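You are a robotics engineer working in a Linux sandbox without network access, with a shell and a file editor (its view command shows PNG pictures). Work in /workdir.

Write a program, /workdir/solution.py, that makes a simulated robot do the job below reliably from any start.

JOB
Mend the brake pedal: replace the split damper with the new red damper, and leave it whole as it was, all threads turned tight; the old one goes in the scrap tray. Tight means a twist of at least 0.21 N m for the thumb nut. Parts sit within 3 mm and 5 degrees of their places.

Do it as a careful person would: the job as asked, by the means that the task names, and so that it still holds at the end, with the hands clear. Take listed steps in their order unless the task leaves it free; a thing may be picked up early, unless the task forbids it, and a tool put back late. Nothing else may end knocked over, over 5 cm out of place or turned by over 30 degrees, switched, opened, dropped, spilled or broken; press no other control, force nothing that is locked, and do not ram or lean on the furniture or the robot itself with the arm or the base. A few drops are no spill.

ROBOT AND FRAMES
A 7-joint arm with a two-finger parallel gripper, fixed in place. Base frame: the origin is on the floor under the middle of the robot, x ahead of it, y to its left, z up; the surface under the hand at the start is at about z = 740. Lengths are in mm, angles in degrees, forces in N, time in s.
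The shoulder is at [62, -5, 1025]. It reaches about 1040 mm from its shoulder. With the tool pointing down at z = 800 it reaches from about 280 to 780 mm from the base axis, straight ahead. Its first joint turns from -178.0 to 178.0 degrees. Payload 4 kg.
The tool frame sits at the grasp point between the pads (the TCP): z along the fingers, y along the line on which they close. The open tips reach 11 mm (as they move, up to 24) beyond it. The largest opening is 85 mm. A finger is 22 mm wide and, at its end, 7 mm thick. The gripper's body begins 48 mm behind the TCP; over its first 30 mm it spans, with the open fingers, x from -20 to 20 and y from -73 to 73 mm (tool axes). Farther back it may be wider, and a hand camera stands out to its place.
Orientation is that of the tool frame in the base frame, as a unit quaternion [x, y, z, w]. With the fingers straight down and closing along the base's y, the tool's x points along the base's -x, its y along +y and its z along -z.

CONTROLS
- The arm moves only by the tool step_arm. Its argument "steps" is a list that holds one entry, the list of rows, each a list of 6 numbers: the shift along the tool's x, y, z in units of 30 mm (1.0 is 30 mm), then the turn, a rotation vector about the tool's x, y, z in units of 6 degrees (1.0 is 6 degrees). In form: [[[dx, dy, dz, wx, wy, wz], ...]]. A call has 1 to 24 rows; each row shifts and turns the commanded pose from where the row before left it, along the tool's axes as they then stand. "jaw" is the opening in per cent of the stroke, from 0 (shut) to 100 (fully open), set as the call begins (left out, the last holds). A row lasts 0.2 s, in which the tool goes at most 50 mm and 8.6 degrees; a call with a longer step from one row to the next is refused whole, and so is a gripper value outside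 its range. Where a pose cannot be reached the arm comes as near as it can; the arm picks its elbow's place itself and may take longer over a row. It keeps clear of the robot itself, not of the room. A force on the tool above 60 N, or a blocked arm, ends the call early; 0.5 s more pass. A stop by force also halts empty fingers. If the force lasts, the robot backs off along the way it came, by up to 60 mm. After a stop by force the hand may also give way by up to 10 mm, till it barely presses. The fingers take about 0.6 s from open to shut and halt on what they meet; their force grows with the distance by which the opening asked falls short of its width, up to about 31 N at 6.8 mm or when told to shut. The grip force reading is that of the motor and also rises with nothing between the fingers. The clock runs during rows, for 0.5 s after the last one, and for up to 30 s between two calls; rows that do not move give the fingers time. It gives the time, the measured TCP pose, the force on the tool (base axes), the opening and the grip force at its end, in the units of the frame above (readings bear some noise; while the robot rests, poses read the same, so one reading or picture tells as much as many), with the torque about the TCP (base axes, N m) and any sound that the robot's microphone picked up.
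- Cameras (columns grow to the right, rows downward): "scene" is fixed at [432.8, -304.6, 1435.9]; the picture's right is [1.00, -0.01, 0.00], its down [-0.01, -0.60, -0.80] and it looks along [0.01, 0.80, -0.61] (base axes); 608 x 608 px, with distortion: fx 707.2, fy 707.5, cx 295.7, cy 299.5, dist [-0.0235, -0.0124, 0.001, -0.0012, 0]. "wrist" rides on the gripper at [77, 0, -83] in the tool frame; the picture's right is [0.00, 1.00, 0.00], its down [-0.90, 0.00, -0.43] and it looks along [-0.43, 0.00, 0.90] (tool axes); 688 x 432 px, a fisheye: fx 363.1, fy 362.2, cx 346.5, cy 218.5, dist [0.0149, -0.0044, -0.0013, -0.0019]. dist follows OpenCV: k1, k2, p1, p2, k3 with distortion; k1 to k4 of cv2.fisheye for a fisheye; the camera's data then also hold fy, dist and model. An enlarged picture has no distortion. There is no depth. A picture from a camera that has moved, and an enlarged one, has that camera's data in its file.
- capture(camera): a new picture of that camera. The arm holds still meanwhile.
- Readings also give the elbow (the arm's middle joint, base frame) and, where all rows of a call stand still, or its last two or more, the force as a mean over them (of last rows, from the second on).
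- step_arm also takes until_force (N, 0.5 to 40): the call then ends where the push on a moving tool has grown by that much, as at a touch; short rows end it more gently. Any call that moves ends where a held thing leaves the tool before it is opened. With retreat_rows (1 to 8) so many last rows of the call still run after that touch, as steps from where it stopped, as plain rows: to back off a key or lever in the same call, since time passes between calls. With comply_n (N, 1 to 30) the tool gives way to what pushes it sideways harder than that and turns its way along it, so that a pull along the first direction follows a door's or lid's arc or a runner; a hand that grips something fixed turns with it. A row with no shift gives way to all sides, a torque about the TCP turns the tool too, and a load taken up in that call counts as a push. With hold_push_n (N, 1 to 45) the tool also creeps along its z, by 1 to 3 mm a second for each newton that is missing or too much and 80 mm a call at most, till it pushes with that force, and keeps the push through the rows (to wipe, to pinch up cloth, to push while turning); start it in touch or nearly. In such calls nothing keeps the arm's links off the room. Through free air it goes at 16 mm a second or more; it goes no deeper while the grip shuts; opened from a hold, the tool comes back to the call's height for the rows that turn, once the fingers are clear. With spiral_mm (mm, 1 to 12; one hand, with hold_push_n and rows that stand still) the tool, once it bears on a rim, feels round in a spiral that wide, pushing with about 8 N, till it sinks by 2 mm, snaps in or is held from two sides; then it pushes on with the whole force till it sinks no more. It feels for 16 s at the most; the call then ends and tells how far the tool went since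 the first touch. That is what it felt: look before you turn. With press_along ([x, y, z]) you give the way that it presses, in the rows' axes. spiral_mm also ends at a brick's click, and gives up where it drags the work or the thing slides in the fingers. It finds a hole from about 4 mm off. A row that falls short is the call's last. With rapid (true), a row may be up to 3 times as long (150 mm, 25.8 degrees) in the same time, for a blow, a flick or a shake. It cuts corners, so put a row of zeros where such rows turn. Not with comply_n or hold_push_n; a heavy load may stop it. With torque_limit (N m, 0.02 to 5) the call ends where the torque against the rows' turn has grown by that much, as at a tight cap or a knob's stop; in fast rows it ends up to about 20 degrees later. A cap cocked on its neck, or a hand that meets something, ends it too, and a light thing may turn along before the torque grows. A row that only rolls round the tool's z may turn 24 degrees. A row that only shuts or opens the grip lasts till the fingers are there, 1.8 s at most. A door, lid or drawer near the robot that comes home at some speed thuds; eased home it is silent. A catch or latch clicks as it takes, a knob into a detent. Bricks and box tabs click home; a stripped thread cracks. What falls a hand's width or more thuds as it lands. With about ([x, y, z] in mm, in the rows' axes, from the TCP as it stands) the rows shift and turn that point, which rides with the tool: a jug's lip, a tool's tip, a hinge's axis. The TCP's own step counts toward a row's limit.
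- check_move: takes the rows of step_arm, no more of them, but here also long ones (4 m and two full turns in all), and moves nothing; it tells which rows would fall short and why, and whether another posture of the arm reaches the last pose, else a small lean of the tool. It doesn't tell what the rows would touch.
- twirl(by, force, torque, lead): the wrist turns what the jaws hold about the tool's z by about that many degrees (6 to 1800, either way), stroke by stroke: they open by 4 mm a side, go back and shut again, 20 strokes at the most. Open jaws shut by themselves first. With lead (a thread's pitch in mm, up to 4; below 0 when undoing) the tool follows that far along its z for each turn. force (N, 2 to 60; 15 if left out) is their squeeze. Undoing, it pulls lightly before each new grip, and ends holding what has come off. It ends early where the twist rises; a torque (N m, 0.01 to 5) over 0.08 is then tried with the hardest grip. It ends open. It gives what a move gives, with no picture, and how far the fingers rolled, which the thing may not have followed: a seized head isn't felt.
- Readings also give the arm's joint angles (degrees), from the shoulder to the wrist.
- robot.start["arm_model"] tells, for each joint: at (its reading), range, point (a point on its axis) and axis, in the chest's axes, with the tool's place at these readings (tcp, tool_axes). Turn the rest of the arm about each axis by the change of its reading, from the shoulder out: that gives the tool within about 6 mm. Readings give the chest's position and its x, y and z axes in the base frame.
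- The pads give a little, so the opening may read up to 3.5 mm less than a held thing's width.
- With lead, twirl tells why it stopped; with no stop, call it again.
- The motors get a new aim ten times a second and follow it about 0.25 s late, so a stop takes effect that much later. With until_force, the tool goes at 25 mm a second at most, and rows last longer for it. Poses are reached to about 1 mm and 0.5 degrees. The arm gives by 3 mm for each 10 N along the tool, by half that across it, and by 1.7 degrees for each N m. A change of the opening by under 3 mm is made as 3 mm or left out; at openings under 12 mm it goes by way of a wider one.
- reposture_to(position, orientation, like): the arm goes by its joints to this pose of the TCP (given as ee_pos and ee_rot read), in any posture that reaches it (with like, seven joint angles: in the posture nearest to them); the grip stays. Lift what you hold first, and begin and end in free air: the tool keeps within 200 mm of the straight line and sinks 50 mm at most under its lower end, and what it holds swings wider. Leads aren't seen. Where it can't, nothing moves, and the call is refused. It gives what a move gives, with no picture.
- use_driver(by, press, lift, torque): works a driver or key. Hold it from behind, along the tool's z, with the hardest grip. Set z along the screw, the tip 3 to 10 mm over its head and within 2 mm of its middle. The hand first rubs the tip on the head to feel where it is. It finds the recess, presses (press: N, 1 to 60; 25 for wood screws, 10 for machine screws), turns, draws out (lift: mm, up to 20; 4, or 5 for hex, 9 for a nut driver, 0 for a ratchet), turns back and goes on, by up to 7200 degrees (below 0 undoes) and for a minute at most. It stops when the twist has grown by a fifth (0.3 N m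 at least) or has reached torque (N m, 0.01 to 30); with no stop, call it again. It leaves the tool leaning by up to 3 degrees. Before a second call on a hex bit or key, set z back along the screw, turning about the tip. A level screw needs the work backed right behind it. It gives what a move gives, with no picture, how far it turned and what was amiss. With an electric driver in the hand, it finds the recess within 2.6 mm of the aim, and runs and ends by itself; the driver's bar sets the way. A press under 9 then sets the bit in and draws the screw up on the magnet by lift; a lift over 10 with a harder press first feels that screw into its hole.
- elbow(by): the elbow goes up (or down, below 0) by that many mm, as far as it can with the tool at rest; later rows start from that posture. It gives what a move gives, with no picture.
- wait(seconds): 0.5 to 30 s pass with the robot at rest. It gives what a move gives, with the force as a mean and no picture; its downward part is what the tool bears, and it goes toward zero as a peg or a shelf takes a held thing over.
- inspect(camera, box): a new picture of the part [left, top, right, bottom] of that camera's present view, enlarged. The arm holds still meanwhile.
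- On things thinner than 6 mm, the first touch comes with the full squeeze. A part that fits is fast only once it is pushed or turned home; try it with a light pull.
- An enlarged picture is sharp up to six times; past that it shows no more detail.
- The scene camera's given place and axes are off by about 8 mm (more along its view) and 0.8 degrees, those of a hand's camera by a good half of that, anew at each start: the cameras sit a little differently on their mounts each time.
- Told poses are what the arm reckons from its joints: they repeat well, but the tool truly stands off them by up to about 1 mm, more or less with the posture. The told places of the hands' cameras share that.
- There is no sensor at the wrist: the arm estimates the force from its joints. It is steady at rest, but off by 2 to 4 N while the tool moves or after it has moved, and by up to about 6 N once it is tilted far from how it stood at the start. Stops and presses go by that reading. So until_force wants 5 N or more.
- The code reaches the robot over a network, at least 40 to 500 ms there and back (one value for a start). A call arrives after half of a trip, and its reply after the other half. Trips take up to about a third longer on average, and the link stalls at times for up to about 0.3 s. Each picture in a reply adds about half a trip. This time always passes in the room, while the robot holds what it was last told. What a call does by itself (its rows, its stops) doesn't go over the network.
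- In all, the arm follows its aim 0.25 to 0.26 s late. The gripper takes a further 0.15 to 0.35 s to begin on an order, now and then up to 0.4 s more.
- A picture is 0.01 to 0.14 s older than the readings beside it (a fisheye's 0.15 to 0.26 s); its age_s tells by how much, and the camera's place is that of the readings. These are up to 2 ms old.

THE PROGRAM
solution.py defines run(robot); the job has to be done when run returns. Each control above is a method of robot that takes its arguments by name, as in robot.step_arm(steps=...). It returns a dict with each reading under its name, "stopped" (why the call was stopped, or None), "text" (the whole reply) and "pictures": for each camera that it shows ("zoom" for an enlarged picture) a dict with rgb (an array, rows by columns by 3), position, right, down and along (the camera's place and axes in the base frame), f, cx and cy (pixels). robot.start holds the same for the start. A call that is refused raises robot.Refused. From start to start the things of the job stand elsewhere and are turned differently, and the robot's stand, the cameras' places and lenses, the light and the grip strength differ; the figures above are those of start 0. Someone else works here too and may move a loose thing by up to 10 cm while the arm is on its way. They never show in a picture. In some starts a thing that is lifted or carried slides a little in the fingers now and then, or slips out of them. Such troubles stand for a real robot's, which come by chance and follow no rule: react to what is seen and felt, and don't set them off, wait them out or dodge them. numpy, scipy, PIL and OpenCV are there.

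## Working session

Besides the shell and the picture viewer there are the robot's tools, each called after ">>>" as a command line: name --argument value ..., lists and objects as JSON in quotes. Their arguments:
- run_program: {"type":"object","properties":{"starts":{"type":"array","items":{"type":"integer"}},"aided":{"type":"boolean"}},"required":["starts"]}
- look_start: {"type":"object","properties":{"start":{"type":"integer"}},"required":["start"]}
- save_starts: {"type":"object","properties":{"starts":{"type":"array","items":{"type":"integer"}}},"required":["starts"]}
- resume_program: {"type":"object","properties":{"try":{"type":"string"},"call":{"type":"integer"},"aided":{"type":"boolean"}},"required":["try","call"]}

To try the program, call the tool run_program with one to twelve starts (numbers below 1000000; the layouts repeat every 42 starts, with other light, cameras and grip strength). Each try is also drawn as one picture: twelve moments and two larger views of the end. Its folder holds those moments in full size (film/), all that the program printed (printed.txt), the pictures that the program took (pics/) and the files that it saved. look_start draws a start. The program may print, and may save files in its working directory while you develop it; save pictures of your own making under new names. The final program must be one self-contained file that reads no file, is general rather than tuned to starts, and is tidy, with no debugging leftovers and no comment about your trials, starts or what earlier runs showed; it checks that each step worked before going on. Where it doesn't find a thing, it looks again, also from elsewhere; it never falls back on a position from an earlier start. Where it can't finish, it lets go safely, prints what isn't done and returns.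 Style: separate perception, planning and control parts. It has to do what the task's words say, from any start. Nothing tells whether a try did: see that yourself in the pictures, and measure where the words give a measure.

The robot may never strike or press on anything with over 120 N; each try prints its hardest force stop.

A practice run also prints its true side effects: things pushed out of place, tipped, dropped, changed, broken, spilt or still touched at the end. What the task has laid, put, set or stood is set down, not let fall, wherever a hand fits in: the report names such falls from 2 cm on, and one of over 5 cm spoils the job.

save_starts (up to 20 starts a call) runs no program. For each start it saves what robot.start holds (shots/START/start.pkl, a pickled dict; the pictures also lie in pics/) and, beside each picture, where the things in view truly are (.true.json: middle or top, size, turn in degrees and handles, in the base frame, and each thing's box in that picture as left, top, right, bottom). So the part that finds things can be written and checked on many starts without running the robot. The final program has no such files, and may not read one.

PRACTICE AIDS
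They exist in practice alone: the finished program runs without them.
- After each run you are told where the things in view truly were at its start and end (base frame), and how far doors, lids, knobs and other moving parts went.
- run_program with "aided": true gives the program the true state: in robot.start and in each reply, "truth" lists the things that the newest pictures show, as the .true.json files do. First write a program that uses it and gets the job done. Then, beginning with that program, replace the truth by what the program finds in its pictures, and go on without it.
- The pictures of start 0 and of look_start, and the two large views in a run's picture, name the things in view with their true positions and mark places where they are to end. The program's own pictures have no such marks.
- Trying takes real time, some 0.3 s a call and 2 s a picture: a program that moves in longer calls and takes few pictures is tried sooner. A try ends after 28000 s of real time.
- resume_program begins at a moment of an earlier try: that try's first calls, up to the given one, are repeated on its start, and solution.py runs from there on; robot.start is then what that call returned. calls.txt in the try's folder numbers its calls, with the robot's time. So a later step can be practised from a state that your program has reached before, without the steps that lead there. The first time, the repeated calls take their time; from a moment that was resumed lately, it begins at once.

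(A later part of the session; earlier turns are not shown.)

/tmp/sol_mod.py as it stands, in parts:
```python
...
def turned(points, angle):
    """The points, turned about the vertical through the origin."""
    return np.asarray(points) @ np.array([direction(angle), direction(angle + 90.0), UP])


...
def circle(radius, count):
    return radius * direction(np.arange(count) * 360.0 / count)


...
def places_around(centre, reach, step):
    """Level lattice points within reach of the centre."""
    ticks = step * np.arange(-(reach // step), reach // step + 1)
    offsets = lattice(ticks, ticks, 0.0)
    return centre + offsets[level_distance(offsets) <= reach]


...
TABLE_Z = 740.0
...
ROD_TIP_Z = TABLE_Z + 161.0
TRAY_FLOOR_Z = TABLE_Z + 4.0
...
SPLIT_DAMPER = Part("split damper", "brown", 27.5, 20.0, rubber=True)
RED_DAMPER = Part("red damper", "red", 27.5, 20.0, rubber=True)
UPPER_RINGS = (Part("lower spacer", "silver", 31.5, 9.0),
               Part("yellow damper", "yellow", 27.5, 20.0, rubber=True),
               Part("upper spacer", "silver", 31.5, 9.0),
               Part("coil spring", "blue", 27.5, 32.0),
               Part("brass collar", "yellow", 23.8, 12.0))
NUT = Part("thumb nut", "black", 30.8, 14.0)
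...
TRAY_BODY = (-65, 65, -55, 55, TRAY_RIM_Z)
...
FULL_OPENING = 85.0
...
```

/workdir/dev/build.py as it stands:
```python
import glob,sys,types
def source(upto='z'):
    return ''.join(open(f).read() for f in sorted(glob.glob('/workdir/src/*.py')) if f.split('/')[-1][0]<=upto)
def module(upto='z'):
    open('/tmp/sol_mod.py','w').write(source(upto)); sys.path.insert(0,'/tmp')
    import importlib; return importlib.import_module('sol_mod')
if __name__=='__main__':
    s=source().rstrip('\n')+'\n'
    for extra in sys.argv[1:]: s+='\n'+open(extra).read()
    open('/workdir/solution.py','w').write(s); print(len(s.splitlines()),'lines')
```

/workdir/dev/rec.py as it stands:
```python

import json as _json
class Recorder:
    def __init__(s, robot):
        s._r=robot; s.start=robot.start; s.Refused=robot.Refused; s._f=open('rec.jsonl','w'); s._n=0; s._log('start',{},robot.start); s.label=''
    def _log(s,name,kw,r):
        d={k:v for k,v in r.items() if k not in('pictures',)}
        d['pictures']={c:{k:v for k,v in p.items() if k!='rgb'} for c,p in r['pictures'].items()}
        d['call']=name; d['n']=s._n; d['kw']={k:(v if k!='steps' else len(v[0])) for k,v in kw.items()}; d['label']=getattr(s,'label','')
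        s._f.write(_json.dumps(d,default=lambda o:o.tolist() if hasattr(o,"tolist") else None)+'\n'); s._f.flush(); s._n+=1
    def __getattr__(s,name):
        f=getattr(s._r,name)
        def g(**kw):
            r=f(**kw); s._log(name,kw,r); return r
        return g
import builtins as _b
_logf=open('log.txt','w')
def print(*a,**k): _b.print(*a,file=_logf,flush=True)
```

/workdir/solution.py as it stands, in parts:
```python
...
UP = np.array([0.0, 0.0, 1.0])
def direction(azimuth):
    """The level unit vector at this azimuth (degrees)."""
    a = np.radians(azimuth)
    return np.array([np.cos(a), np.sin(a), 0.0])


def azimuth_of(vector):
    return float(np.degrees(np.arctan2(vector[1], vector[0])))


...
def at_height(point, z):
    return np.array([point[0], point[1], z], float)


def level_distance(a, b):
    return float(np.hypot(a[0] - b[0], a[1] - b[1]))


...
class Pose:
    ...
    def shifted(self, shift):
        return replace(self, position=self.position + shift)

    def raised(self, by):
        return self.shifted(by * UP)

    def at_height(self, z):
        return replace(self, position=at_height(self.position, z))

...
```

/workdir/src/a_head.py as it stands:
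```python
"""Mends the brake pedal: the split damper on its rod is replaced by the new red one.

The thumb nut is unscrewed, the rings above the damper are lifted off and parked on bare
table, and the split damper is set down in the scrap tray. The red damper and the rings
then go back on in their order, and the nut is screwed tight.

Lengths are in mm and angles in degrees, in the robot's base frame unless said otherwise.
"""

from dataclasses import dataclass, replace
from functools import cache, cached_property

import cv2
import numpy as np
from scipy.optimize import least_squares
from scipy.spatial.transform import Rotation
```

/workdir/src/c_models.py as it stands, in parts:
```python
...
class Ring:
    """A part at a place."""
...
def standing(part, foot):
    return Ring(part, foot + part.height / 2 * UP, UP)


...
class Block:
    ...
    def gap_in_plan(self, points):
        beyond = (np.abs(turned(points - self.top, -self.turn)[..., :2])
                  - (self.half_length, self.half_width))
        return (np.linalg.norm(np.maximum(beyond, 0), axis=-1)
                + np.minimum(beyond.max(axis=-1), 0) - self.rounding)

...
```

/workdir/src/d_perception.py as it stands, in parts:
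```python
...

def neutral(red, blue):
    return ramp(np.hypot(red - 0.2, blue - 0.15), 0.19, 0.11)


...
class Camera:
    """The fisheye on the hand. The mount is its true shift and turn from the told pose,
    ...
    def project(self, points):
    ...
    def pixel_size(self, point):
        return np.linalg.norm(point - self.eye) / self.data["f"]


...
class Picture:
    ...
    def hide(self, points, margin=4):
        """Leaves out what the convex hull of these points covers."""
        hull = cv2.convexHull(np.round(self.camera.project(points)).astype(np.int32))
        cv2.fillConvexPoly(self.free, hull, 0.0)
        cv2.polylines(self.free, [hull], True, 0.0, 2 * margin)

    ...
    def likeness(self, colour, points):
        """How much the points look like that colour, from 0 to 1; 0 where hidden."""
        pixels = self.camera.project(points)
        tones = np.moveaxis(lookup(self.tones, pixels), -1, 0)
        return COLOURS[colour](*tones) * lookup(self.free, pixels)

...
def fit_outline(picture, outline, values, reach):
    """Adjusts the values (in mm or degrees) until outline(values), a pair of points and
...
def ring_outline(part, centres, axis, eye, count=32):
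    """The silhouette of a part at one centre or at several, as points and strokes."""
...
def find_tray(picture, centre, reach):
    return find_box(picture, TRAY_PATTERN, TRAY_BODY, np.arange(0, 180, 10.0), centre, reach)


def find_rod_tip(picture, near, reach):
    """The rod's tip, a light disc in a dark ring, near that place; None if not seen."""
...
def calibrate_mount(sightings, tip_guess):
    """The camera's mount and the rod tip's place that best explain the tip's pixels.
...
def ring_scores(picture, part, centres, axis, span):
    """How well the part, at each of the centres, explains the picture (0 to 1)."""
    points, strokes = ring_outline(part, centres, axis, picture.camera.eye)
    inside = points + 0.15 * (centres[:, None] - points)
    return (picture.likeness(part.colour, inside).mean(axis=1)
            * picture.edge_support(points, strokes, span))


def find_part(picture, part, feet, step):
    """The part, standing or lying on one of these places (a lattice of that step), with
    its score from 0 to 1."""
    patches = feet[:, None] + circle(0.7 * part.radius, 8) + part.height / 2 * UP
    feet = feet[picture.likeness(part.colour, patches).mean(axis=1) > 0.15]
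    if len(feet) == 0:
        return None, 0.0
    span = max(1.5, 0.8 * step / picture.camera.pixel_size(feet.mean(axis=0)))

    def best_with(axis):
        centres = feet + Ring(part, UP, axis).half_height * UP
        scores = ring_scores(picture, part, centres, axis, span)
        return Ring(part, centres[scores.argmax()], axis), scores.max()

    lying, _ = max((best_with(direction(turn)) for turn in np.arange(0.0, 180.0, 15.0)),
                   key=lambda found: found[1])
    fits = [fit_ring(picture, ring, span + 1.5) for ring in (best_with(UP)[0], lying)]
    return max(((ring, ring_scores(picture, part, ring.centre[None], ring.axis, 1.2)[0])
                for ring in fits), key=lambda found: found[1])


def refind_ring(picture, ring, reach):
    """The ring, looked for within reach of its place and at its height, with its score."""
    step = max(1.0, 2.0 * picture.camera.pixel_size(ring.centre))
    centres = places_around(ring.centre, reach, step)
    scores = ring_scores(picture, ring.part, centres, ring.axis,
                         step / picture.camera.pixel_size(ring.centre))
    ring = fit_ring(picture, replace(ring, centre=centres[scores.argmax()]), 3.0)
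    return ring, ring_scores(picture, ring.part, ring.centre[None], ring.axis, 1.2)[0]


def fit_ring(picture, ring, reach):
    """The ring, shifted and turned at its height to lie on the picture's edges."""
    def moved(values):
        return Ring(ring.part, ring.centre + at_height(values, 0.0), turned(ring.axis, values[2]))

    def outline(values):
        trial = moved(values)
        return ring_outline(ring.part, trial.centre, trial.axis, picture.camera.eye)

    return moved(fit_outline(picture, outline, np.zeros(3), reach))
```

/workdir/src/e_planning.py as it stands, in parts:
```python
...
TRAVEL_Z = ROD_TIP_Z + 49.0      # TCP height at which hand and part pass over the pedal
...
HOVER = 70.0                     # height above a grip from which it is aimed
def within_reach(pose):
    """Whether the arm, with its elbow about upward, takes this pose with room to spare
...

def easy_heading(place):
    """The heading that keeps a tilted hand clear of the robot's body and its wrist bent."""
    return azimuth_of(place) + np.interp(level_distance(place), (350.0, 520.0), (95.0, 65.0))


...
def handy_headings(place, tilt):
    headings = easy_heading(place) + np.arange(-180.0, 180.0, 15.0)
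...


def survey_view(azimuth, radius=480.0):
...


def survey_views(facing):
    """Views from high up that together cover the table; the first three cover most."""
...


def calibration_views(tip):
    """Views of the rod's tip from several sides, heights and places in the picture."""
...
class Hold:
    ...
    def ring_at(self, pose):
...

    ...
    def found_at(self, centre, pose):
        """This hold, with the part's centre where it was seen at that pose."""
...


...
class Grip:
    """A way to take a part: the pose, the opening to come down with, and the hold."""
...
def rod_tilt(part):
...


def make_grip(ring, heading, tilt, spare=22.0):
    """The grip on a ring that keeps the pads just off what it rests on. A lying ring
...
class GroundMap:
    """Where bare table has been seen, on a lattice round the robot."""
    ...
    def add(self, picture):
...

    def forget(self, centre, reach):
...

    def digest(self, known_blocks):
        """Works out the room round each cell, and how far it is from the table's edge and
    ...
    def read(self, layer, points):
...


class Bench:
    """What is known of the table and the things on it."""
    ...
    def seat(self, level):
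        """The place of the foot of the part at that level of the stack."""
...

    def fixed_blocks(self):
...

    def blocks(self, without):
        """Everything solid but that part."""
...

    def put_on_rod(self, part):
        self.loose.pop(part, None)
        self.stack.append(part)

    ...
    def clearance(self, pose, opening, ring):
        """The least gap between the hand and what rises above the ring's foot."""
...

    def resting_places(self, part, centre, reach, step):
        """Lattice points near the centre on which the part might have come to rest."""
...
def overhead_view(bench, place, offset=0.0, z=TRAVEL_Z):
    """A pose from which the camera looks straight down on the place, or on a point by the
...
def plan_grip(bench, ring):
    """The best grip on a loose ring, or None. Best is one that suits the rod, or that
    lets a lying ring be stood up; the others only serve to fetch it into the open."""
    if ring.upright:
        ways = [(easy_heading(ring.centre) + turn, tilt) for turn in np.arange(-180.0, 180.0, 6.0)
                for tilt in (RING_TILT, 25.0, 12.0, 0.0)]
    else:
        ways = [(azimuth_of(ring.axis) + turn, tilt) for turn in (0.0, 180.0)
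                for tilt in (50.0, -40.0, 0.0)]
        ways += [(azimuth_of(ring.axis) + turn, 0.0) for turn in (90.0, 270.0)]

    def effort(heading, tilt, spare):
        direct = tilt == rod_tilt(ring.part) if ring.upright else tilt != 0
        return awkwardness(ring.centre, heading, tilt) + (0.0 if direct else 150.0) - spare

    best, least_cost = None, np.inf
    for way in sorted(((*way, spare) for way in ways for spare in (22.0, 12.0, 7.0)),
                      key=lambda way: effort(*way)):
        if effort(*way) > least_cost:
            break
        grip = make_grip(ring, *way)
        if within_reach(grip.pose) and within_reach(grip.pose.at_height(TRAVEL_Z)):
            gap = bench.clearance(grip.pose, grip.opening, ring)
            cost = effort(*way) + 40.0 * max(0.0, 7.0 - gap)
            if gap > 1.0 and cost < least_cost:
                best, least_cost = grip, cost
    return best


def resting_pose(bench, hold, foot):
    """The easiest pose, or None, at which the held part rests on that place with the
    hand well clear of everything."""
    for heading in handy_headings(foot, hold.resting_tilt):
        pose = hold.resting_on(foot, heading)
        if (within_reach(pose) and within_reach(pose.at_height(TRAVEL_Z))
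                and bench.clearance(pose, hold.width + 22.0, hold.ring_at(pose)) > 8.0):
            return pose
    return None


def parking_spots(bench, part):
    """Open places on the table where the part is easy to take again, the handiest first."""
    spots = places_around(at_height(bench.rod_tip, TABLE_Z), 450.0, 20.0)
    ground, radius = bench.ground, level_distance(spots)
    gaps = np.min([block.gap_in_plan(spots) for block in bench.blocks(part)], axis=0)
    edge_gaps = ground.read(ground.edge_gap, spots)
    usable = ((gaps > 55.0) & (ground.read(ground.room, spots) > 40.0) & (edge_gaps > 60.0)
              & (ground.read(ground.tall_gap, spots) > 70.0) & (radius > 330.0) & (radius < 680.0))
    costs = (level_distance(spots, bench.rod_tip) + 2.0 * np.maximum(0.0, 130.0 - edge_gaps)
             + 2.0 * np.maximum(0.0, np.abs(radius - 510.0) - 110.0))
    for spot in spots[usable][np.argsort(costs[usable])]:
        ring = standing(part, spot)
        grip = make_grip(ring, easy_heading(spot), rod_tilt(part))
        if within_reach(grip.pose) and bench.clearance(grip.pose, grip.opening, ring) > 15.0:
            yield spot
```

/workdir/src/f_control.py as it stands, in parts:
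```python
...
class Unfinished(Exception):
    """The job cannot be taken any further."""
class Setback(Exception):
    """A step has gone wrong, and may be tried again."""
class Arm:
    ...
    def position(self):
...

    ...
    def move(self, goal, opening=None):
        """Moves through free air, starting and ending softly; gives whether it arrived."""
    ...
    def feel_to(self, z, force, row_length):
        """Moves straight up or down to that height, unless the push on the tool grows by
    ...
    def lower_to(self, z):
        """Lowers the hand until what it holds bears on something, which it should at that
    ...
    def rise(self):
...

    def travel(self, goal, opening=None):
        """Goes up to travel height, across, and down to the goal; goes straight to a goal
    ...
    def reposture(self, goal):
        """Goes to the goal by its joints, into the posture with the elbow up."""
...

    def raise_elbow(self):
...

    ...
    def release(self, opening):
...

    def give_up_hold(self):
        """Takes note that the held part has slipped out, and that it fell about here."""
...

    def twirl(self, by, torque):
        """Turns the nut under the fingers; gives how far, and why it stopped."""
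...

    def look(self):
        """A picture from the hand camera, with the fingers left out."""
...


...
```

```bash
cd /workdir && cat > src/g_scout.py <<'E'
# ======================================================================================
# Looking for things
# ======================================================================================

BOX_SCORE = 0.68                 # least scores at which the pedal or the tray counts as found,
RING_SCORE = 0.52                # a ring counts as found,
LEAD_SCORE = 0.35                # and a ring is worth a closer look
STRAY = 130.0                    # how far from its last place a thing is looked for first


class Scout:
    """Takes the hand camera to where it is needed and keeps the bench up to date."""

    def __init__(self, arm, bench, scene_camera):
        self.arm, self.bench = arm, bench
        eye, sight = np.array(scene_camera["position"]), np.array(scene_camera["along"])
        self.facing = azimuth_of(eye + sight * (TABLE_Z - eye[2]) / sight[2])

    def look_from(self, view, opening=FULL_OPENING):
        self.arm.travel(view, None if self.arm.hold else opening)
        picture = self.arm.look()
        self.bench.ground.add(picture)
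        return picture

    def scan_from(self, view, opening=FULL_OPENING):
        """A picture of the table, with the rod and the rings on it left out."""
        picture, bench = self.look_from(view, opening), self.bench
        foot, top = bench.seat(0), bench.seat(len(bench.stack))
        picture.hide(np.concatenate([foot + circle(15.0, 12), top + circle(15.0, 12)]), margin=1)
        return picture

    def update_ground(self):
        self.bench.ground.digest(self.bench.fixed_blocks())

    def survey(self):
        """Finds the pedal, calibrates the camera on it, maps the table and finds the rest."""
        arm, bench = self.arm, self.bench
        bench.ground = GroundMap()
        first_view = survey_views(self.facing)[0].raised(50.0)
        arm.move(arm.pose.at_height(first_view.position[2]), FULL_OPENING)
        arm.reposture(first_view)
        pictures = self.find_pedal(survey_views(self.facing), least_views=3)
        self.update_ground()
        pictures += self.calibrate()
        bench.ground = GroundMap()
        for picture in pictures:
            picture.camera = Camera(picture.camera.data, arm.mount)
            bench.ground.add(picture)
        pedal, _ = best_found(find_pedal(picture, bench.rod_tip, 150.0) for picture in pictures[:-3])
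        bench.pedal = replace(bench.pedal, turn=pedal.turn)
        bench.tray, _ = best_found(find_tray(picture, picture.camera.eye, 550.0)
                                   for picture in pictures[:3])
        self.locate_tray()
        red, _ = best_found(self.find(picture, RED_DAMPER, picture.camera.eye, 550.0)
                            for picture in pictures[:3])
        if red:
            bench.loose[RED_DAMPER] = red
        self.locate(RED_DAMPER)

    def find_pedal(self, views, least_views=1):
        """Looks from the views until the pedal is found; gives the pictures."""
        pictures, finds = [], []
        for view in views:
            pictures.append(self.look_from(view))
            finds.append(find_pedal(pictures[-1], pictures[-1].camera.eye, 550.0))
            pedal, score = best_found(finds)
            if score > BOX_SCORE and len(pictures) >= least_views:
                self.bench.pedal = pedal
                return pictures
        raise Unfinished("the pedal was not found")

    def calibrate(self):
        """Works out the camera's mount, and the rod's place, from views of the rod's tip;
        gives the pictures."""
        bench = self.bench
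        pictures = [self.look_from(view) for view in calibration_views(bench.rod_tip)]
        tips = [(picture.camera, find_rod_tip(picture, bench.rod_tip, 25.0)) for picture in pictures]
        sightings = [(camera.data, camera.project(tip)) for camera, tip in tips if tip is not None]
        while len(sightings) >= 4:
            mount, tip, misses = calibrate_mount(sightings, bench.rod_tip)
            if misses.max() < 2.0:
                self.arm.mount = mount
                bench.move_rod_to(tip)
                return pictures
            del sightings[misses.argmax()]
        raise Setback("the rod's tip was not seen plainly enough to calibrate the camera")

    def sight_rod(self, view, opening=FULL_OPENING):
        """Corrects the rod's place from that view, or else from above; gives the picture.
        If the rod is not there, looks for the pedal afresh."""
        bench = self.bench
        for view, reach in ((view, 5.0), (overhead_view(bench, bench.rod_tip, 45.0), 15.0)):
            picture = self.look_from(view, opening)
            tip = find_rod_tip(picture, bench.rod_tip, reach)
            if tip is not None:
                bench.move_rod_to(tip)
                return picture
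        self.find_pedal([survey_view(azimuth_of(bench.rod_tip)), *survey_views(self.facing)])
        self.update_ground()
        raise Setback("the rod was not where it had been")

    def misfit(self, part, level):
        """How far from its place at that level of the stack the part seems to sit, seen
        aslant so that its height counts too; infinite if it is not there."""
        bench = self.bench
        picture = self.look_from(overhead_view(bench, bench.rod_tip, 80.0))
        tip = find_rod_tip(picture, bench.rod_tip, 5.0)
        expected = standing(part, at_height(bench.rod_tip if tip is None else tip,
                                            bench.seat(level)[2]))
        seen, score = refind_ring(picture, expected, 7.0)
        return level_distance(seen.centre, expected.centre) if score > RING_SCORE else np.inf

    def check_hold(self, picture):
        """Finds the held part between the fingers; gives whether it still sits as it was
        taken, and takes over a small shift."""
        arm = self.arm
        expected = arm.hold.ring_at(arm.measured_pose)
        seen, score = refind_ring(picture, expected, 6.0)
        if arm.opening < arm.hold.width - 4.0 or score < 0.1:
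            arm.give_up_hold()
        sits_true = score > 0.35 and level_distance(seen.centre, expected.centre) < 2.5
        if sits_true:
            arm.hold = arm.hold.found_at(seen.centre, arm.measured_pose)
        return sits_true

    def is_bare(self, spot):
        """Whether there is still room for a part and the fingers at the spot."""
        picture = self.scan_from(overhead_view(self.bench, spot, 100.0))
        if picture.likeness("table", places_around(spot, 40.0, 4.0)).mean() > 0.95:
            return True
        self.bench.ground.forget(spot, 40.0)
        self.follow_strays(picture)
        self.update_ground()
        return False

    def find(self, picture, part, centre, reach):
        step = max(1.5, 3.5 * picture.camera.pixel_size(at_height(centre, TABLE_Z)))
        return find_part(picture, part, self.bench.resting_places(part, centre, reach, step), step)

    def follow_strays(self, picture):
        """Takes note of loose things that the picture shows to have been moved."""
        bench = self.bench
        tray, score = find_tray(picture, bench.tray.origin, STRAY)
        if score > BOX_SCORE:
            bench.tray = tray
        for part, ring in list(bench.loose.items()):
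            if picture.likeness("table", ring.centre + circle(6.0, 6)).mean() > 0.5:
                moved, score = self.find(picture, part, ring.centre, STRAY)
                if score > RING_SCORE:
                    bench.loose[part] = moved

    def locate_tray(self):
        bench = self.bench
        views = survey_views(self.facing)
        if bench.tray:
            views.insert(0, overhead_view(bench, bench.tray.origin, 150.0, TRAVEL_Z + 100.0))
        for view in views:
            picture = self.scan_from(view)
            tray, score = find_tray(picture, picture.camera.eye, 550.0)
            if score > BOX_SCORE:
                bench.tray = tray
                self.update_ground()
                return
        raise Unfinished("the scrap tray was not found")

    def locate(self, part):
        """A loose part as it stands or lies now, from a look straight down on it."""
        bench = self.bench
        for place in self.leads(part):
            picture = self.scan_from(overhead_view(bench, place, 20.0))
            self.follow_strays(picture)
            for reach in (12.0, STRAY):
                ring, score = self.find(picture, part, place, reach)
                if score > RING_SCORE:
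                    bench.loose[part] = ring
                    self.update_ground()
                    return ring
        raise Unfinished(f"the {part.name} was not found")

    def leads(self, part):
        """Places where the part may be: where it was last, then wherever a search round
        that place and over the whole table shows its like."""
        views = survey_views(self.facing)
        if part in self.bench.loose:
            last_place = self.bench.loose[part].centre
            yield last_place
            views = [overhead_view(self.bench, last_place + offset, 50.0, TRAVEL_Z + 60.0)
                     for offset in circle(STRAY, 4)] + views
        for view in views:
            picture = self.scan_from(view)
            ring, score = self.find(picture, part, picture.camera.eye, 450.0)
            if score > LEAD_SCORE:
                yield ring.centre


E
cat > src/h_job.py <<'E'
# ======================================================================================
# The job
# ======================================================================================

ATTEMPTS = 7
TIGHTENING_TORQUE = 0.35         # N m; the job asks for at least 0.21
THREAD_LENGTH = 7.0              # how far above its place the nut rests before it is turned


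class Job:
    """The steps of the repair. Each starts with an empty hand, checks its own result, and
    raises Setback if it has to be tried again."""

    def __init__(self, robot):
        self.bench = Bench()
        self.arm = Arm(robot, self.bench)
        self.scout = Scout(self.arm, self.bench, robot.start["pictures"]["scene"])
        self.scrapped = self.tight = False

    def mend(self):
        self.persist(self.scout.survey)
        for part in (NUT, *reversed(UPPER_RINGS)):
            self.persist(self.put_aside, part)
        self.persist(self.scrap_old_damper)
        for part in (RED_DAMPER, *UPPER_RINGS):
            self.persist(self.fit, part)
        self.persist(self.screw_nut_on)
        self.scrapped = False
        self.persist(self.scrap_old_damper)
        self.arm.travel(survey_view(self.scout.facing), FULL_OPENING)

    def persist(self, step, *arguments):
        for _ in range(ATTEMPTS):
            try:
                self.recover()
                return step(*arguments)
            except Setback as setback:
                print(f"Trying again: {setback}.")
        raise Unfinished(f"a step failed {ATTEMPTS} times")

    def recover(self):
        """Empties the hand, and sees whether a part that slipped has stayed on the rod."""
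        bench = self.bench
        self.arm.rise()
        if self.arm.hold:
            self.park()
        for part, ring in list(bench.loose.items()):
            if (level_distance(ring.centre, bench.rod_tip) < 40.0
                    and self.scout.misfit(part, len(bench.stack)) < THREAD_LENGTH):
                bench.put_on_rod(part)

    def put_aside(self, part):
        if part in self.bench.stack:
            self.take_off(part)
            self.park()
        elif not self.bench.stands_clear(self.scout.locate(part)):
            self.pick_up(part)
            self.park()

    def scrap_old_damper(self):
        bench, scout = self.bench, self.scout
        if SPLIT_DAMPER in bench.stack:
            self.take_off(SPLIT_DAMPER)
        elif bench.in_tray(scout.locate(SPLIT_DAMPER)):
            self.scrapped = True
            return
        elif not self.pick_up(SPLIT_DAMPER).suits_rod:
            raise Setback("the split damper has to be stood in the open first")
        scout.locate_tray()
        pose = scrap_pose(bench, self.arm.hold)
        if pose is None:
            raise Setback("there is no way into the scrap tray")
        self.scrapped = bench.in_tray(self.set_down(pose))
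        if not self.scrapped:
            raise Setback("the split damper missed the scrap tray")

    def fit(self, part):
        """Puts a loose part on the rod, and checks that it sits on top of the stack."""
        bench = self.bench
        if part not in bench.stack:
            if not self.pick_up(part).suits_rod:
                raise Setback(f"the {part.name} has to be stood in the open first")
            self.thread()
        misfit = self.scout.misfit(part, bench.stack.index(part))
        if misfit == np.inf:
            bench.stack.remove(part)
            bench.loose[part] = standing(part, at_height(bench.rod_tip, TABLE_Z))
            raise Setback(f"the {part.name} is not on the rod")
        if misfit > (THREAD_LENGTH if part is NUT else 2.5):
            self.take_off(part)
            raise Setback(f"the {part.name} does not sit in its place")

    def screw_nut_on(self):
        arm, bench = self.arm, self.bench
        self.fit(NUT)
        self.reach_down_rod(NUT, lift=THREAD_LENGTH - 1.0)
        for _ in range(10):
            rolled, stop = arm.twirl(1080.0, TIGHTENING_TORQUE)
            holds_firm = "rose to the torque" in stop and rolled < 20.0
            if holds_firm or "hold nothing" in stop:
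                break
        arm.release(NUT.diameter + 22.0)
        arm.rise()
        arm.raise_elbow()
        is_down = self.scout.misfit(NUT, bench.stack.index(NUT)) < 1.5
        self.tight = holds_firm and is_down
        if holds_firm and not is_down:
            self.take_off(NUT)
        if not self.tight:
            raise Setback("the nut has not gone tight on the stack")

    def reach_down_rod(self, part, lift=0.0):
        """Brings the open fingers round the top part of the stack, higher than its place
        by the lift; gives the hold that they will have."""
        arm, bench = self.arm, self.bench
        grip = rod_grip(bench, part, lift)
        if grip:
            self.scout.sight_rod(grip.pose.at_height(TRAVEL_Z), grip.opening)
            grip = rod_grip(bench, part, lift)
        if not grip:
            self.scout.find_pedal(survey_views(self.scout.facing))
            self.scout.update_ground()
            raise Setback("there is no way to the rod")
        arm.travel(grip.pose.at_height(TRAVEL_Z), grip.opening)
        self.reach_down(grip)
        return grip.hold

    def reach_down(self, grip):
        z = grip.pose.position[2]
        for force in (7.0, 10.0):
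            if not self.arm.feel_to(z, force, BRISK) or self.arm.position[2] < z + 2.0:
                return
        raise Setback(f"the fingers met something on their way to the {grip.hold.part.name}")

    def take_off(self, part):
        """Lifts the top part of the stack off the rod."""
        arm, bench = self.arm, self.bench
        hold = self.reach_down_rod(part)
        if part is NUT:
            self.unscrew()
        if not arm.grip(hold):
            arm.release(hold.width + 22.0)
            arm.move(arm.pose.raised(1.5))
            if not arm.grip(hold):
                arm.release(hold.width + 22.0)
                raise Setback(f"the fingers did not close on the {part.name}")
        bench.stack.remove(part)
        self.draw_off(seat_z=arm.pose.position[2])

    def unscrew(self):
        for _ in range(8):
            _, stop = self.arm.twirl(-1080.0, 0.6)
            if "come off" in stop:
                return
            if "hold nothing" in stop:
                break
        self.arm.release(NUT.diameter + 22.0)
        raise Setback("the nut has not come off")

    def draw_off(self, seat_z):
        """Draws the held part up off the rod. If it sticks, it goes back down to stay."""
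        arm = self.arm
        hold = arm.hold
        for force in (9.0, 12.0):
            if not arm.feel_to(TRAVEL_Z, force, BRISK):
                arm.raise_elbow()
                return
        arm.lower_to(seat_z)
        arm.release(hold.width + 22.0)
        self.bench.put_on_rod(hold.part)
        raise Setback(f"the {hold.part.name} sticks on the rod")

    def pick_up(self, part):
        """Takes a loose part from wherever it is; gives the grip."""
        arm, bench, scout = self.arm, self.bench, self.scout
        ring = scout.locate(part)
        grip = plan_grip(bench, ring)
        if grip:
            picture = scout.scan_from(grip.pose.raised(HOVER), grip.opening)
            ring, score = refind_ring(picture, ring, 6.0)
            if score < LEAD_SCORE:
                raise Setback(f"the {part.name} has been moved")
            bench.loose[part] = ring
            grip = plan_grip(bench, ring)
        if not grip:
            raise Setback(f"there is no way to the {part.name}")
        arm.travel(grip.pose.raised(HOVER - 25.0), grip.opening)
        self.reach_down(grip)
        if not arm.grip(grip.hold):
            arm.release(grip.opening)
            raise Setback(f"the fingers did not close on the {part.name}")
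        del bench.loose[part]
        arm.rise()
        return grip

    def park(self):
        """Stands the held part on an open place of the table."""
        for _ in range(ATTEMPTS):
            spot, pose = parking_pose(self.bench, self.arm.hold)
            if pose is None:
                break
            if self.scout.is_bare(spot):
                return self.set_down(pose)
        raise Unfinished(f"there is no room to put the {self.arm.hold.part.name} down")

    def set_down(self, pose):
        """Sets the held part down at that pose; gives it as it is then seen to stand."""
        arm = self.arm
        hold = arm.hold
        arm.travel(pose.raised(20.0))
        if arm.lower_to(pose.position[2]) > 12.0:
            raise Setback(f"something is in the way of the {hold.part.name}")
        self.bench.loose[hold.part] = hold.ring_at(pose)
        arm.release(hold.width + 22.0)
        arm.rise()
        return self.scout.locate(hold.part)

    def thread(self):
        """Slides the held part down the rod as far as it goes, and lets go of it."""
        arm, bench, scout = self.arm, self.bench, self.scout
        part = arm.hold.part
        lift = THREAD_LENGTH if part is NUT else 0.0

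        def seated_pose():
            pose = resting_pose(bench, arm.hold, bench.seat(len(bench.stack)) + lift * UP)
            if pose is None:
                raise Setback("there is no way to the rod")
            return pose

        above = seated_pose().at_height(TRAVEL_Z)
        picture = scout.sight_rod(above.shifted(-40.0 * direction(above.heading)))
        if not scout.check_hold(picture):
            raise Setback(f"the {part.name} has shifted in the fingers")
        seated = seated_pose()
        seat_z = seated.position[2]
        tip_z = seat_z + ROD_TIP_Z - arm.hold.ring_at(seated).foot[2]
        arm.travel(seated.at_height(TRAVEL_Z))
        arm.move(seated.at_height(tip_z + 10.0))
        entered = not arm.feel_to(max(tip_z - 10.0, seat_z + 2.0), 7.0, SLOW)
        if entered and part.rubber:
            entered = scout.check_hold(arm.look())
        if not entered or arm.lower_to(seat_z) > 4.0:
            self.draw_off(seat_z)
            raise Setback(f"the {part.name} did not go down the rod")
        arm.release(part.diameter + 22.0)
        bench.put_on_rod(part)
        arm.rise()

    def let_go(self):
        """Sets down what the hand holds, if need be right where it is, and lifts the hand."""
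        arm = self.arm
        with suppress(Setback, Unfinished):
            if arm.hold:
                arm.rise()
                self.park()
        with suppress(Setback):
            if arm.hold:
                arm.feel_to(TABLE_Z, 6.0, BRISK)
                arm.release(arm.hold.width + 12.0)
        with suppress(Setback):
            arm.rise()

    def undone(self):
        """What is still to be done, in words."""
        stack = self.bench.stack
        jobs = [] if self.scrapped else ["the split damper is not in the scrap tray"]
        jobs += [f"the {part.name} is not on the rod"
                 for part in (RED_DAMPER, *UPPER_RINGS, NUT) if part not in stack]
        return jobs + ([] if self.tight else ["the thumb nut has not been tightened"])


def run(robot):
    job = Job(robot)
    try:
        job.mend()
    except (Unfinished, Setback) as trouble:
        print(f"Stopping: {trouble}.")
        job.let_go()
    undone = job.undone()
    print("Not done: " + "; ".join(undone) + "." if undone else "The brake pedal is mended.")
E
python - <<'E'
p='/workdir/src/a_head.py'; s=open(p).read()
s=s.replace('from dataclasses','from contextlib import suppress\nfrom dataclasses'); open(p,'w').write(s)
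p='/workdir/src/d_perception.py'; s=open(p).read()
s=s.replace('''def neutral(''','''def best_found(finds):
    """The best of several pairs of a thing and its score."""
    return max(finds, key=lambda found: found[1])


def neutral(''')
s=s.replace('''    lying, _ = max((best_with(direction(turn)) for turn in np.arange(0.0, 180.0, 15.0)),
                   key=lambda found: found[1])
''','''    lying, _ = best_found(best_with(direction(turn)) for turn in np.arange(0.0, 180.0, 15.0))
''')
s=s.replace('''    return max(((ring, ring_scores(picture, part, ring.centre[None], ring.axis, 1.2)[0])
                for ring in fits), key=lambda found: found[1])
''','''    return best_found(fits)
''').replace('''    fits = [fit_ring(picture, ring, span + 1.5) for ring in (best_with(UP)[0], lying)]
    return best_found(fits)
''','''    return best_found(fit_ring(picture, ring, span + 1.5) for ring in (best_with(UP)[0], lying))
''')
a=s.index('def refind_ring')
s=s[:a]+'''def refind_ring(picture, ring, reach):
    """The ring, looked for within reach of its place and at its height, with its score."""
    centres = places_around(ring.centre, reach, 2.0 * picture.camera.pixel_size(ring.centre))
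    scores = ring_scores(picture, ring.part, centres, ring.axis, 2.0)
    return fit_ring(picture, replace(ring, centre=centres[scores.argmax()]), 3.0)


def fit_ring(picture, ring, reach):
    """The ring, shifted and turned at its height to lie on the picture's edges, with
    its score."""
    def moved(values):
        return Ring(ring.part, ring.centre + at_height(values, 0.0), turned(ring.axis, values[2]))

    def outline(values):
        trial = moved(values)
        return ring_outline(ring.part, trial.centre, trial.axis, picture.camera.eye)

    fitted = moved(fit_outline(picture, outline, np.zeros(3), reach))
    return fitted, ring_scores(picture, ring.part, fitted.centre[None], fitted.axis, 1.2)[0]


'''
open(p,'w').write(s)

p='/workdir/src/e_planning.py'; s=open(p).read()
s=s.replace('''    def put_on_rod(''','''    def move_rod_to(self, tip):
        self.pedal = replace(self.pedal, origin=at_height(tip, 0.0))

    def in_tray(self, ring):
        return self.tray.block(*TRAY_BODY).gap_in_plan(ring.centre) < -10.0

    def stands_clear(self, ring):
        return ring.upright and all(block.gap_in_plan(ring.centre) > 40.0
                                    for block in self.blocks(ring.part))

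    def put_on_rod(''')
a=s.index('def parking_spots')
s=s[:a]+'''def rod_grip(bench, part, lift):
    """The grip on a part of the stack, higher than its place by the lift, or None."""
    ring = standing(part, bench.seat(bench.stack.index(part)) + lift * UP)
    for heading in handy_headings(ring.centre, rod_tilt(part)):
        grip = make_grip(ring, heading, rod_tilt(part))
        if is_workable(grip.pose) and bench.clearance(grip.pose, grip.opening, ring) > 5.0:
            return grip
    return None


def scrap_pose(bench, hold):
    """The pose that sets the held part down as near the tray's middle as may be, or None."""
    feet = places_around(at_height(bench.tray.origin, TRAY_FLOOR_Z), 25.0, 12.0)
    poses = (resting_pose(bench, hold, foot)
             for foot in feet[np.argsort(level_distance(feet, bench.tray.origin))])
    return next(filter(None, poses), None)


def parking_pose(bench, hold):
    """The handiest open place on the table from which the held part is easy to take again,
    and the pose that sets it down there; both None if there is none."""
    spots = places_around(at_height(bench.rod_tip, TABLE_Z), 450.0, 20.0)
    ground, radius = bench.ground, level_distance(spots)
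    gaps = np.min([block.gap_in_plan(spots) for block in bench.blocks(hold.part)], axis=0)
    edge_gaps = ground.read(ground.edge_gap, spots)
    usable = ((gaps > 55.0) & (ground.read(ground.room, spots) > 40.0) & (edge_gaps > 60.0)
              & (ground.read(ground.tall_gap, spots) > 70.0) & (radius > 330.0) & (radius < 680.0))
    costs = (level_distance(spots, bench.rod_tip) + 2.0 * np.maximum(0.0, 130.0 - edge_gaps)
             + 2.0 * np.maximum(0.0, np.abs(radius - 510.0) - 110.0))
    for spot in spots[usable][np.argsort(costs[usable])]:
        ring = standing(hold.part, spot)
        grip = make_grip(ring, easy_heading(spot), rod_tilt(hold.part))
        if is_workable(grip.pose) and bench.clearance(grip.pose, grip.opening, ring) > 15.0:
            pose = resting_pose(bench, hold, spot)
            if pose:
                return spot, pose
    return None, None


'''
s=s.replace('''def easy_heading(''','''def is_workable(pose):
    """Whether the hand can come straight down to the pose from travel height."""
    return within_reach(pose) and within_reach(pose.at_height(TRAVEL_Z))


def easy_heading(''')
s=s.replace("if within_reach(grip.pose) and within_reach(grip.pose.at_height(TRAVEL_Z)):","if is_workable(grip.pose):")
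s=s.replace('''        if (within_reach(pose) and within_reach(pose.at_height(TRAVEL_Z))
                and bench.clearance(pose, hold.width + 22.0, hold.ring_at(pose)) > 8.0):''','''        if is_workable(pose) and bench.clearance(pose, hold.width + 22.0, hold.ring_at(pose)) > 8.0:''')
open(p,'w').write(s)
E
cat > dev/wrap.py <<'E'
# ---- development wrapper: logs what the program measures
import time as _time
def _fmt(v):
    if isinstance(v,Part): return v.name
    if isinstance(v,Ring): return '%s%s%s'%(v.part.name,np.round(v.centre,1).tolist(),'' if v.upright else ' LYING %d'%azimuth_of(v.axis))
    if isinstance(v,Pose): return 'P%s sw%d t%d'%(np.round(v.position,1).tolist(),v.swing,v.tilt)
    if isinstance(v,Grip): return 'Grip(%s o%.0f)'%(_fmt(v.pose),v.opening)
    if isinstance(v,Placement): return 'Pl%s %.1f'%(np.round(v.origin[:2],1).tolist(),v.turn)
    if isinstance(v,(float,np.floating)): return '%.2f'%v
    if isinstance(v,np.ndarray): return str(np.round(v,2).tolist()) if v.size<10 else 'arr'
    if isinstance(v,(tuple,list)): return '('+', '.join(_fmt(x) for x in v[:8])+')'
    if isinstance(v,(str,bool,int,np.bool_)) or v is None: return str(v)[:90]
    return '_'
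_S={'rob':None,'depth':0}
def _trace(owner,name,before=False,args=True):
    f=owner[name] if isinstance(owner,dict) else getattr(owner,name)
    def g(*a,**k):
        rob=_S['rob']; txt=', '.join(t for t in map(_fmt,a) if t!='_') if args else ''
        if before: print('%d'%rob._n+' '*_S['depth']+'>',name,txt,'t=%.0f'%rob.t); rob.label=name+' '+txt
        _S['depth']+=1
        try: r=f(*a,**k)
        finally: _S['depth']-=1
        if not before:
            extra=''
            if a and isinstance(a[0],Arm): R=a[0].reading; extra='| pos %s w %.1f gf %.1f F %s q %s'%(np.round(R['ee_pos'],1).tolist(),R['gripper_width'],R['grasp_force'],np.round(R['ft_force']).astype(int).tolist(),np.round(R['joint angles']).astype(int).tolist())
            print('%d'%rob._n+' '*_S['depth'],name,txt,'->',_fmt(r),extra)
        return r
    if isinstance(owner,dict): owner[name]=g
    else: setattr(owner,name,g)
for _n in ('put_aside','scrap_old_damper','fit','screw_nut_on','take_off','pick_up','park','set_down','thread','let_go'): _trace(Job,_n,True)
for _n in ('survey','calibrate','locate','locate_tray','sight_rod'): _trace(Scout,_n,True,_n=='locate')
for _n in ('misfit','check_hold','is_bare','find'): _trace(Scout,_n)
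for _n in ('feel_to','lower_to','grip','twirl','reposture','travel'): _trace(Arm,_n)
for _n in ('find_pedal','find_tray','find_rod_tip','refind_ring','plan_grip','parking_pose'): _trace(globals(),_n,args=_n=='refind_ring')
_trace(globals(),'calibrate_mount',args=False)
_route=plan_route
def plan_route(b,s,g):
    r=_route(b,s,g)
    if len(r)>1: print('   DETOUR',_fmt(r))
    return r
_run=run
def run(robot):
    rob=Recorder(robot); _S['rob']=rob
    try: _run(rob)
    except Exception:
        import traceback; print(traceback.format_exc()); _b.print(traceback.format_exc()[-600:])
    _logf.flush()
    for l in open('log.txt'):
        if l.startswith(('Trying','Stopping','Not done','The brake')): _b.print(l.strip())
E
python - <<'E'
p='/workdir/dev/rec.py'; s=open(p).read()
s=s.replace("    def _log(s,name,kw,r):\n","    def _log(s,name,kw,r):\n        s.t=r.get('t',getattr(s,'t',0))\n"); open(p,'w').write(s)
E
python dev/build.py dev/rec.py dev/wrap.py && python -c "import solution" && python -m pyflakes solution.py 2>&1 | head; rm -f log.txt
```

```text
1733 lines
python3.13: No module named pyflakes
```

```bash
cd /workdir && python - <<'E'
p='/workdir/src/g_scout.py'; s=open(p).read()
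a=s.index('        pictures = self.find_pedal(survey_views(self.facing), least_views=3)'); b=s.index('        if red:')
s=s[:a]+'''        overviews = self.find_pedal(survey_views(self.facing), least_views=3)
        self.update_ground()
        close_ups = self.calibrate()
        bench.ground = GroundMap()
        for picture in overviews + close_ups:
            picture.camera = Camera(picture.camera.data, arm.mount)
            bench.ground.add(picture)
        pedal, _ = best_found(find_pedal(picture, bench.rod_tip, 150.0) for picture in overviews)
        bench.pedal = replace(bench.pedal, turn=pedal.turn)
        bench.tray, _ = best_found(find_tray(picture, picture.camera.eye, 550.0)
                                   for picture in overviews)
        self.update_ground()
        self.locate_tray()
        red, _ = best_found(self.find(picture, RED_DAMPER, picture.camera.eye, 550.0)
                            for picture in overviews)
'''+s[b:]
open(p,'w').write(s)
E
python dev/build.py dev/rec.py dev/wrap.py
```

```text
1734 lines
```

>>> run_program --starts '[9]' --aided true

```text
start 9: the program ran to its end; ended at 803 s after 334 calls; force stops 0; side effects: none; picture: runs/016_start9/film.png
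truly, at the start (base frame, mm): brake pedal middle [313.0, 565.0, 820.0], turned -43.0 degrees; red damper middle [428.0, 228.0, 750.0], turned -31.0 degrees; spacer middle [392.0, 491.0, 810.0], turned -43.0 degrees; yellow damper middle [392.0, 491.0, 825.0], turned -43.0 degrees; spacer middle [392.0, 491.0, 839.0], turned -43.0 degrees; coil spring middle [392.0, 491.0, 860.0], turned -43.0 degrees; brass collar middle [392.0, 491.0, 882.0], turned -43.0 degrees; thumb nut middle [392.0, 491.0, 895.0], turned -43.0 degrees; split damper middle [392.0, 491.0, 796.0], turned -43.0 degrees; scrap tray top [279.0, 362.0, 744.0], turned -120.0 degrees; scrap tray middle [279.0, 362.0, 752.0], turned -120.0 degrees; leaflet middle [530.0, 615.0, 873.0], turned -38.0 degrees
truly, at the end (base frame, mm): brake pedal middle [313.0, 565.0, 820.0], turned -43.0 degrees; red damper middle [393.0, 492.0, 796.0], turned -29.0 degrees; spacer middle [151.0, 553.0, 744.0], turned -11.0 degrees; yellow damper middle [172.0, 431.0, 750.0], turned -16.0 degrees; spacer middle [473.0, 311.0, 744.0], turned -60.0 degrees; coil spring middle [212.0, 492.0, 756.0], turned -28.0 degrees; brass collar middle [393.0, 332.0, 746.0], turned -52.0 degrees; thumb nut middle [472.0, 390.0, 747.0], turned -51.0 degrees; split damper middle [278.0, 360.0, 754.0], turned -30.0 degrees; scrap tray top [279.0, 362.0, 744.0], turned -120.0 degrees; scrap tray middle [279.0, 362.0, 752.0], turned -120.0 degrees; leaflet middle [530.0, 615.0, 873.0], turned -38.0 degrees
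Trying again: the lower spacer has shifted in the fingers.
Trying again: the lower spacer has shifted in the fingers.
Trying again: the lower spacer has shifted in the fingers.
Trying again: the lower spacer has shifted in the fingers.
Trying again: the lower spacer has shifted in the fingers.
Trying again: the lower spacer has shifted in the fingers.
Trying again: the lower spacer has shifted in the fingers.
Stopping: a step failed 7 times.
Not done: the lower spacer is not on the rod; the yellow damper is not on the rod; the upper spacer is not on the rod; the coil spring is not on the rod; the brass collar is not on the rod; the thumb nut is not on the rod; the thumb nut has not been tightened.
```

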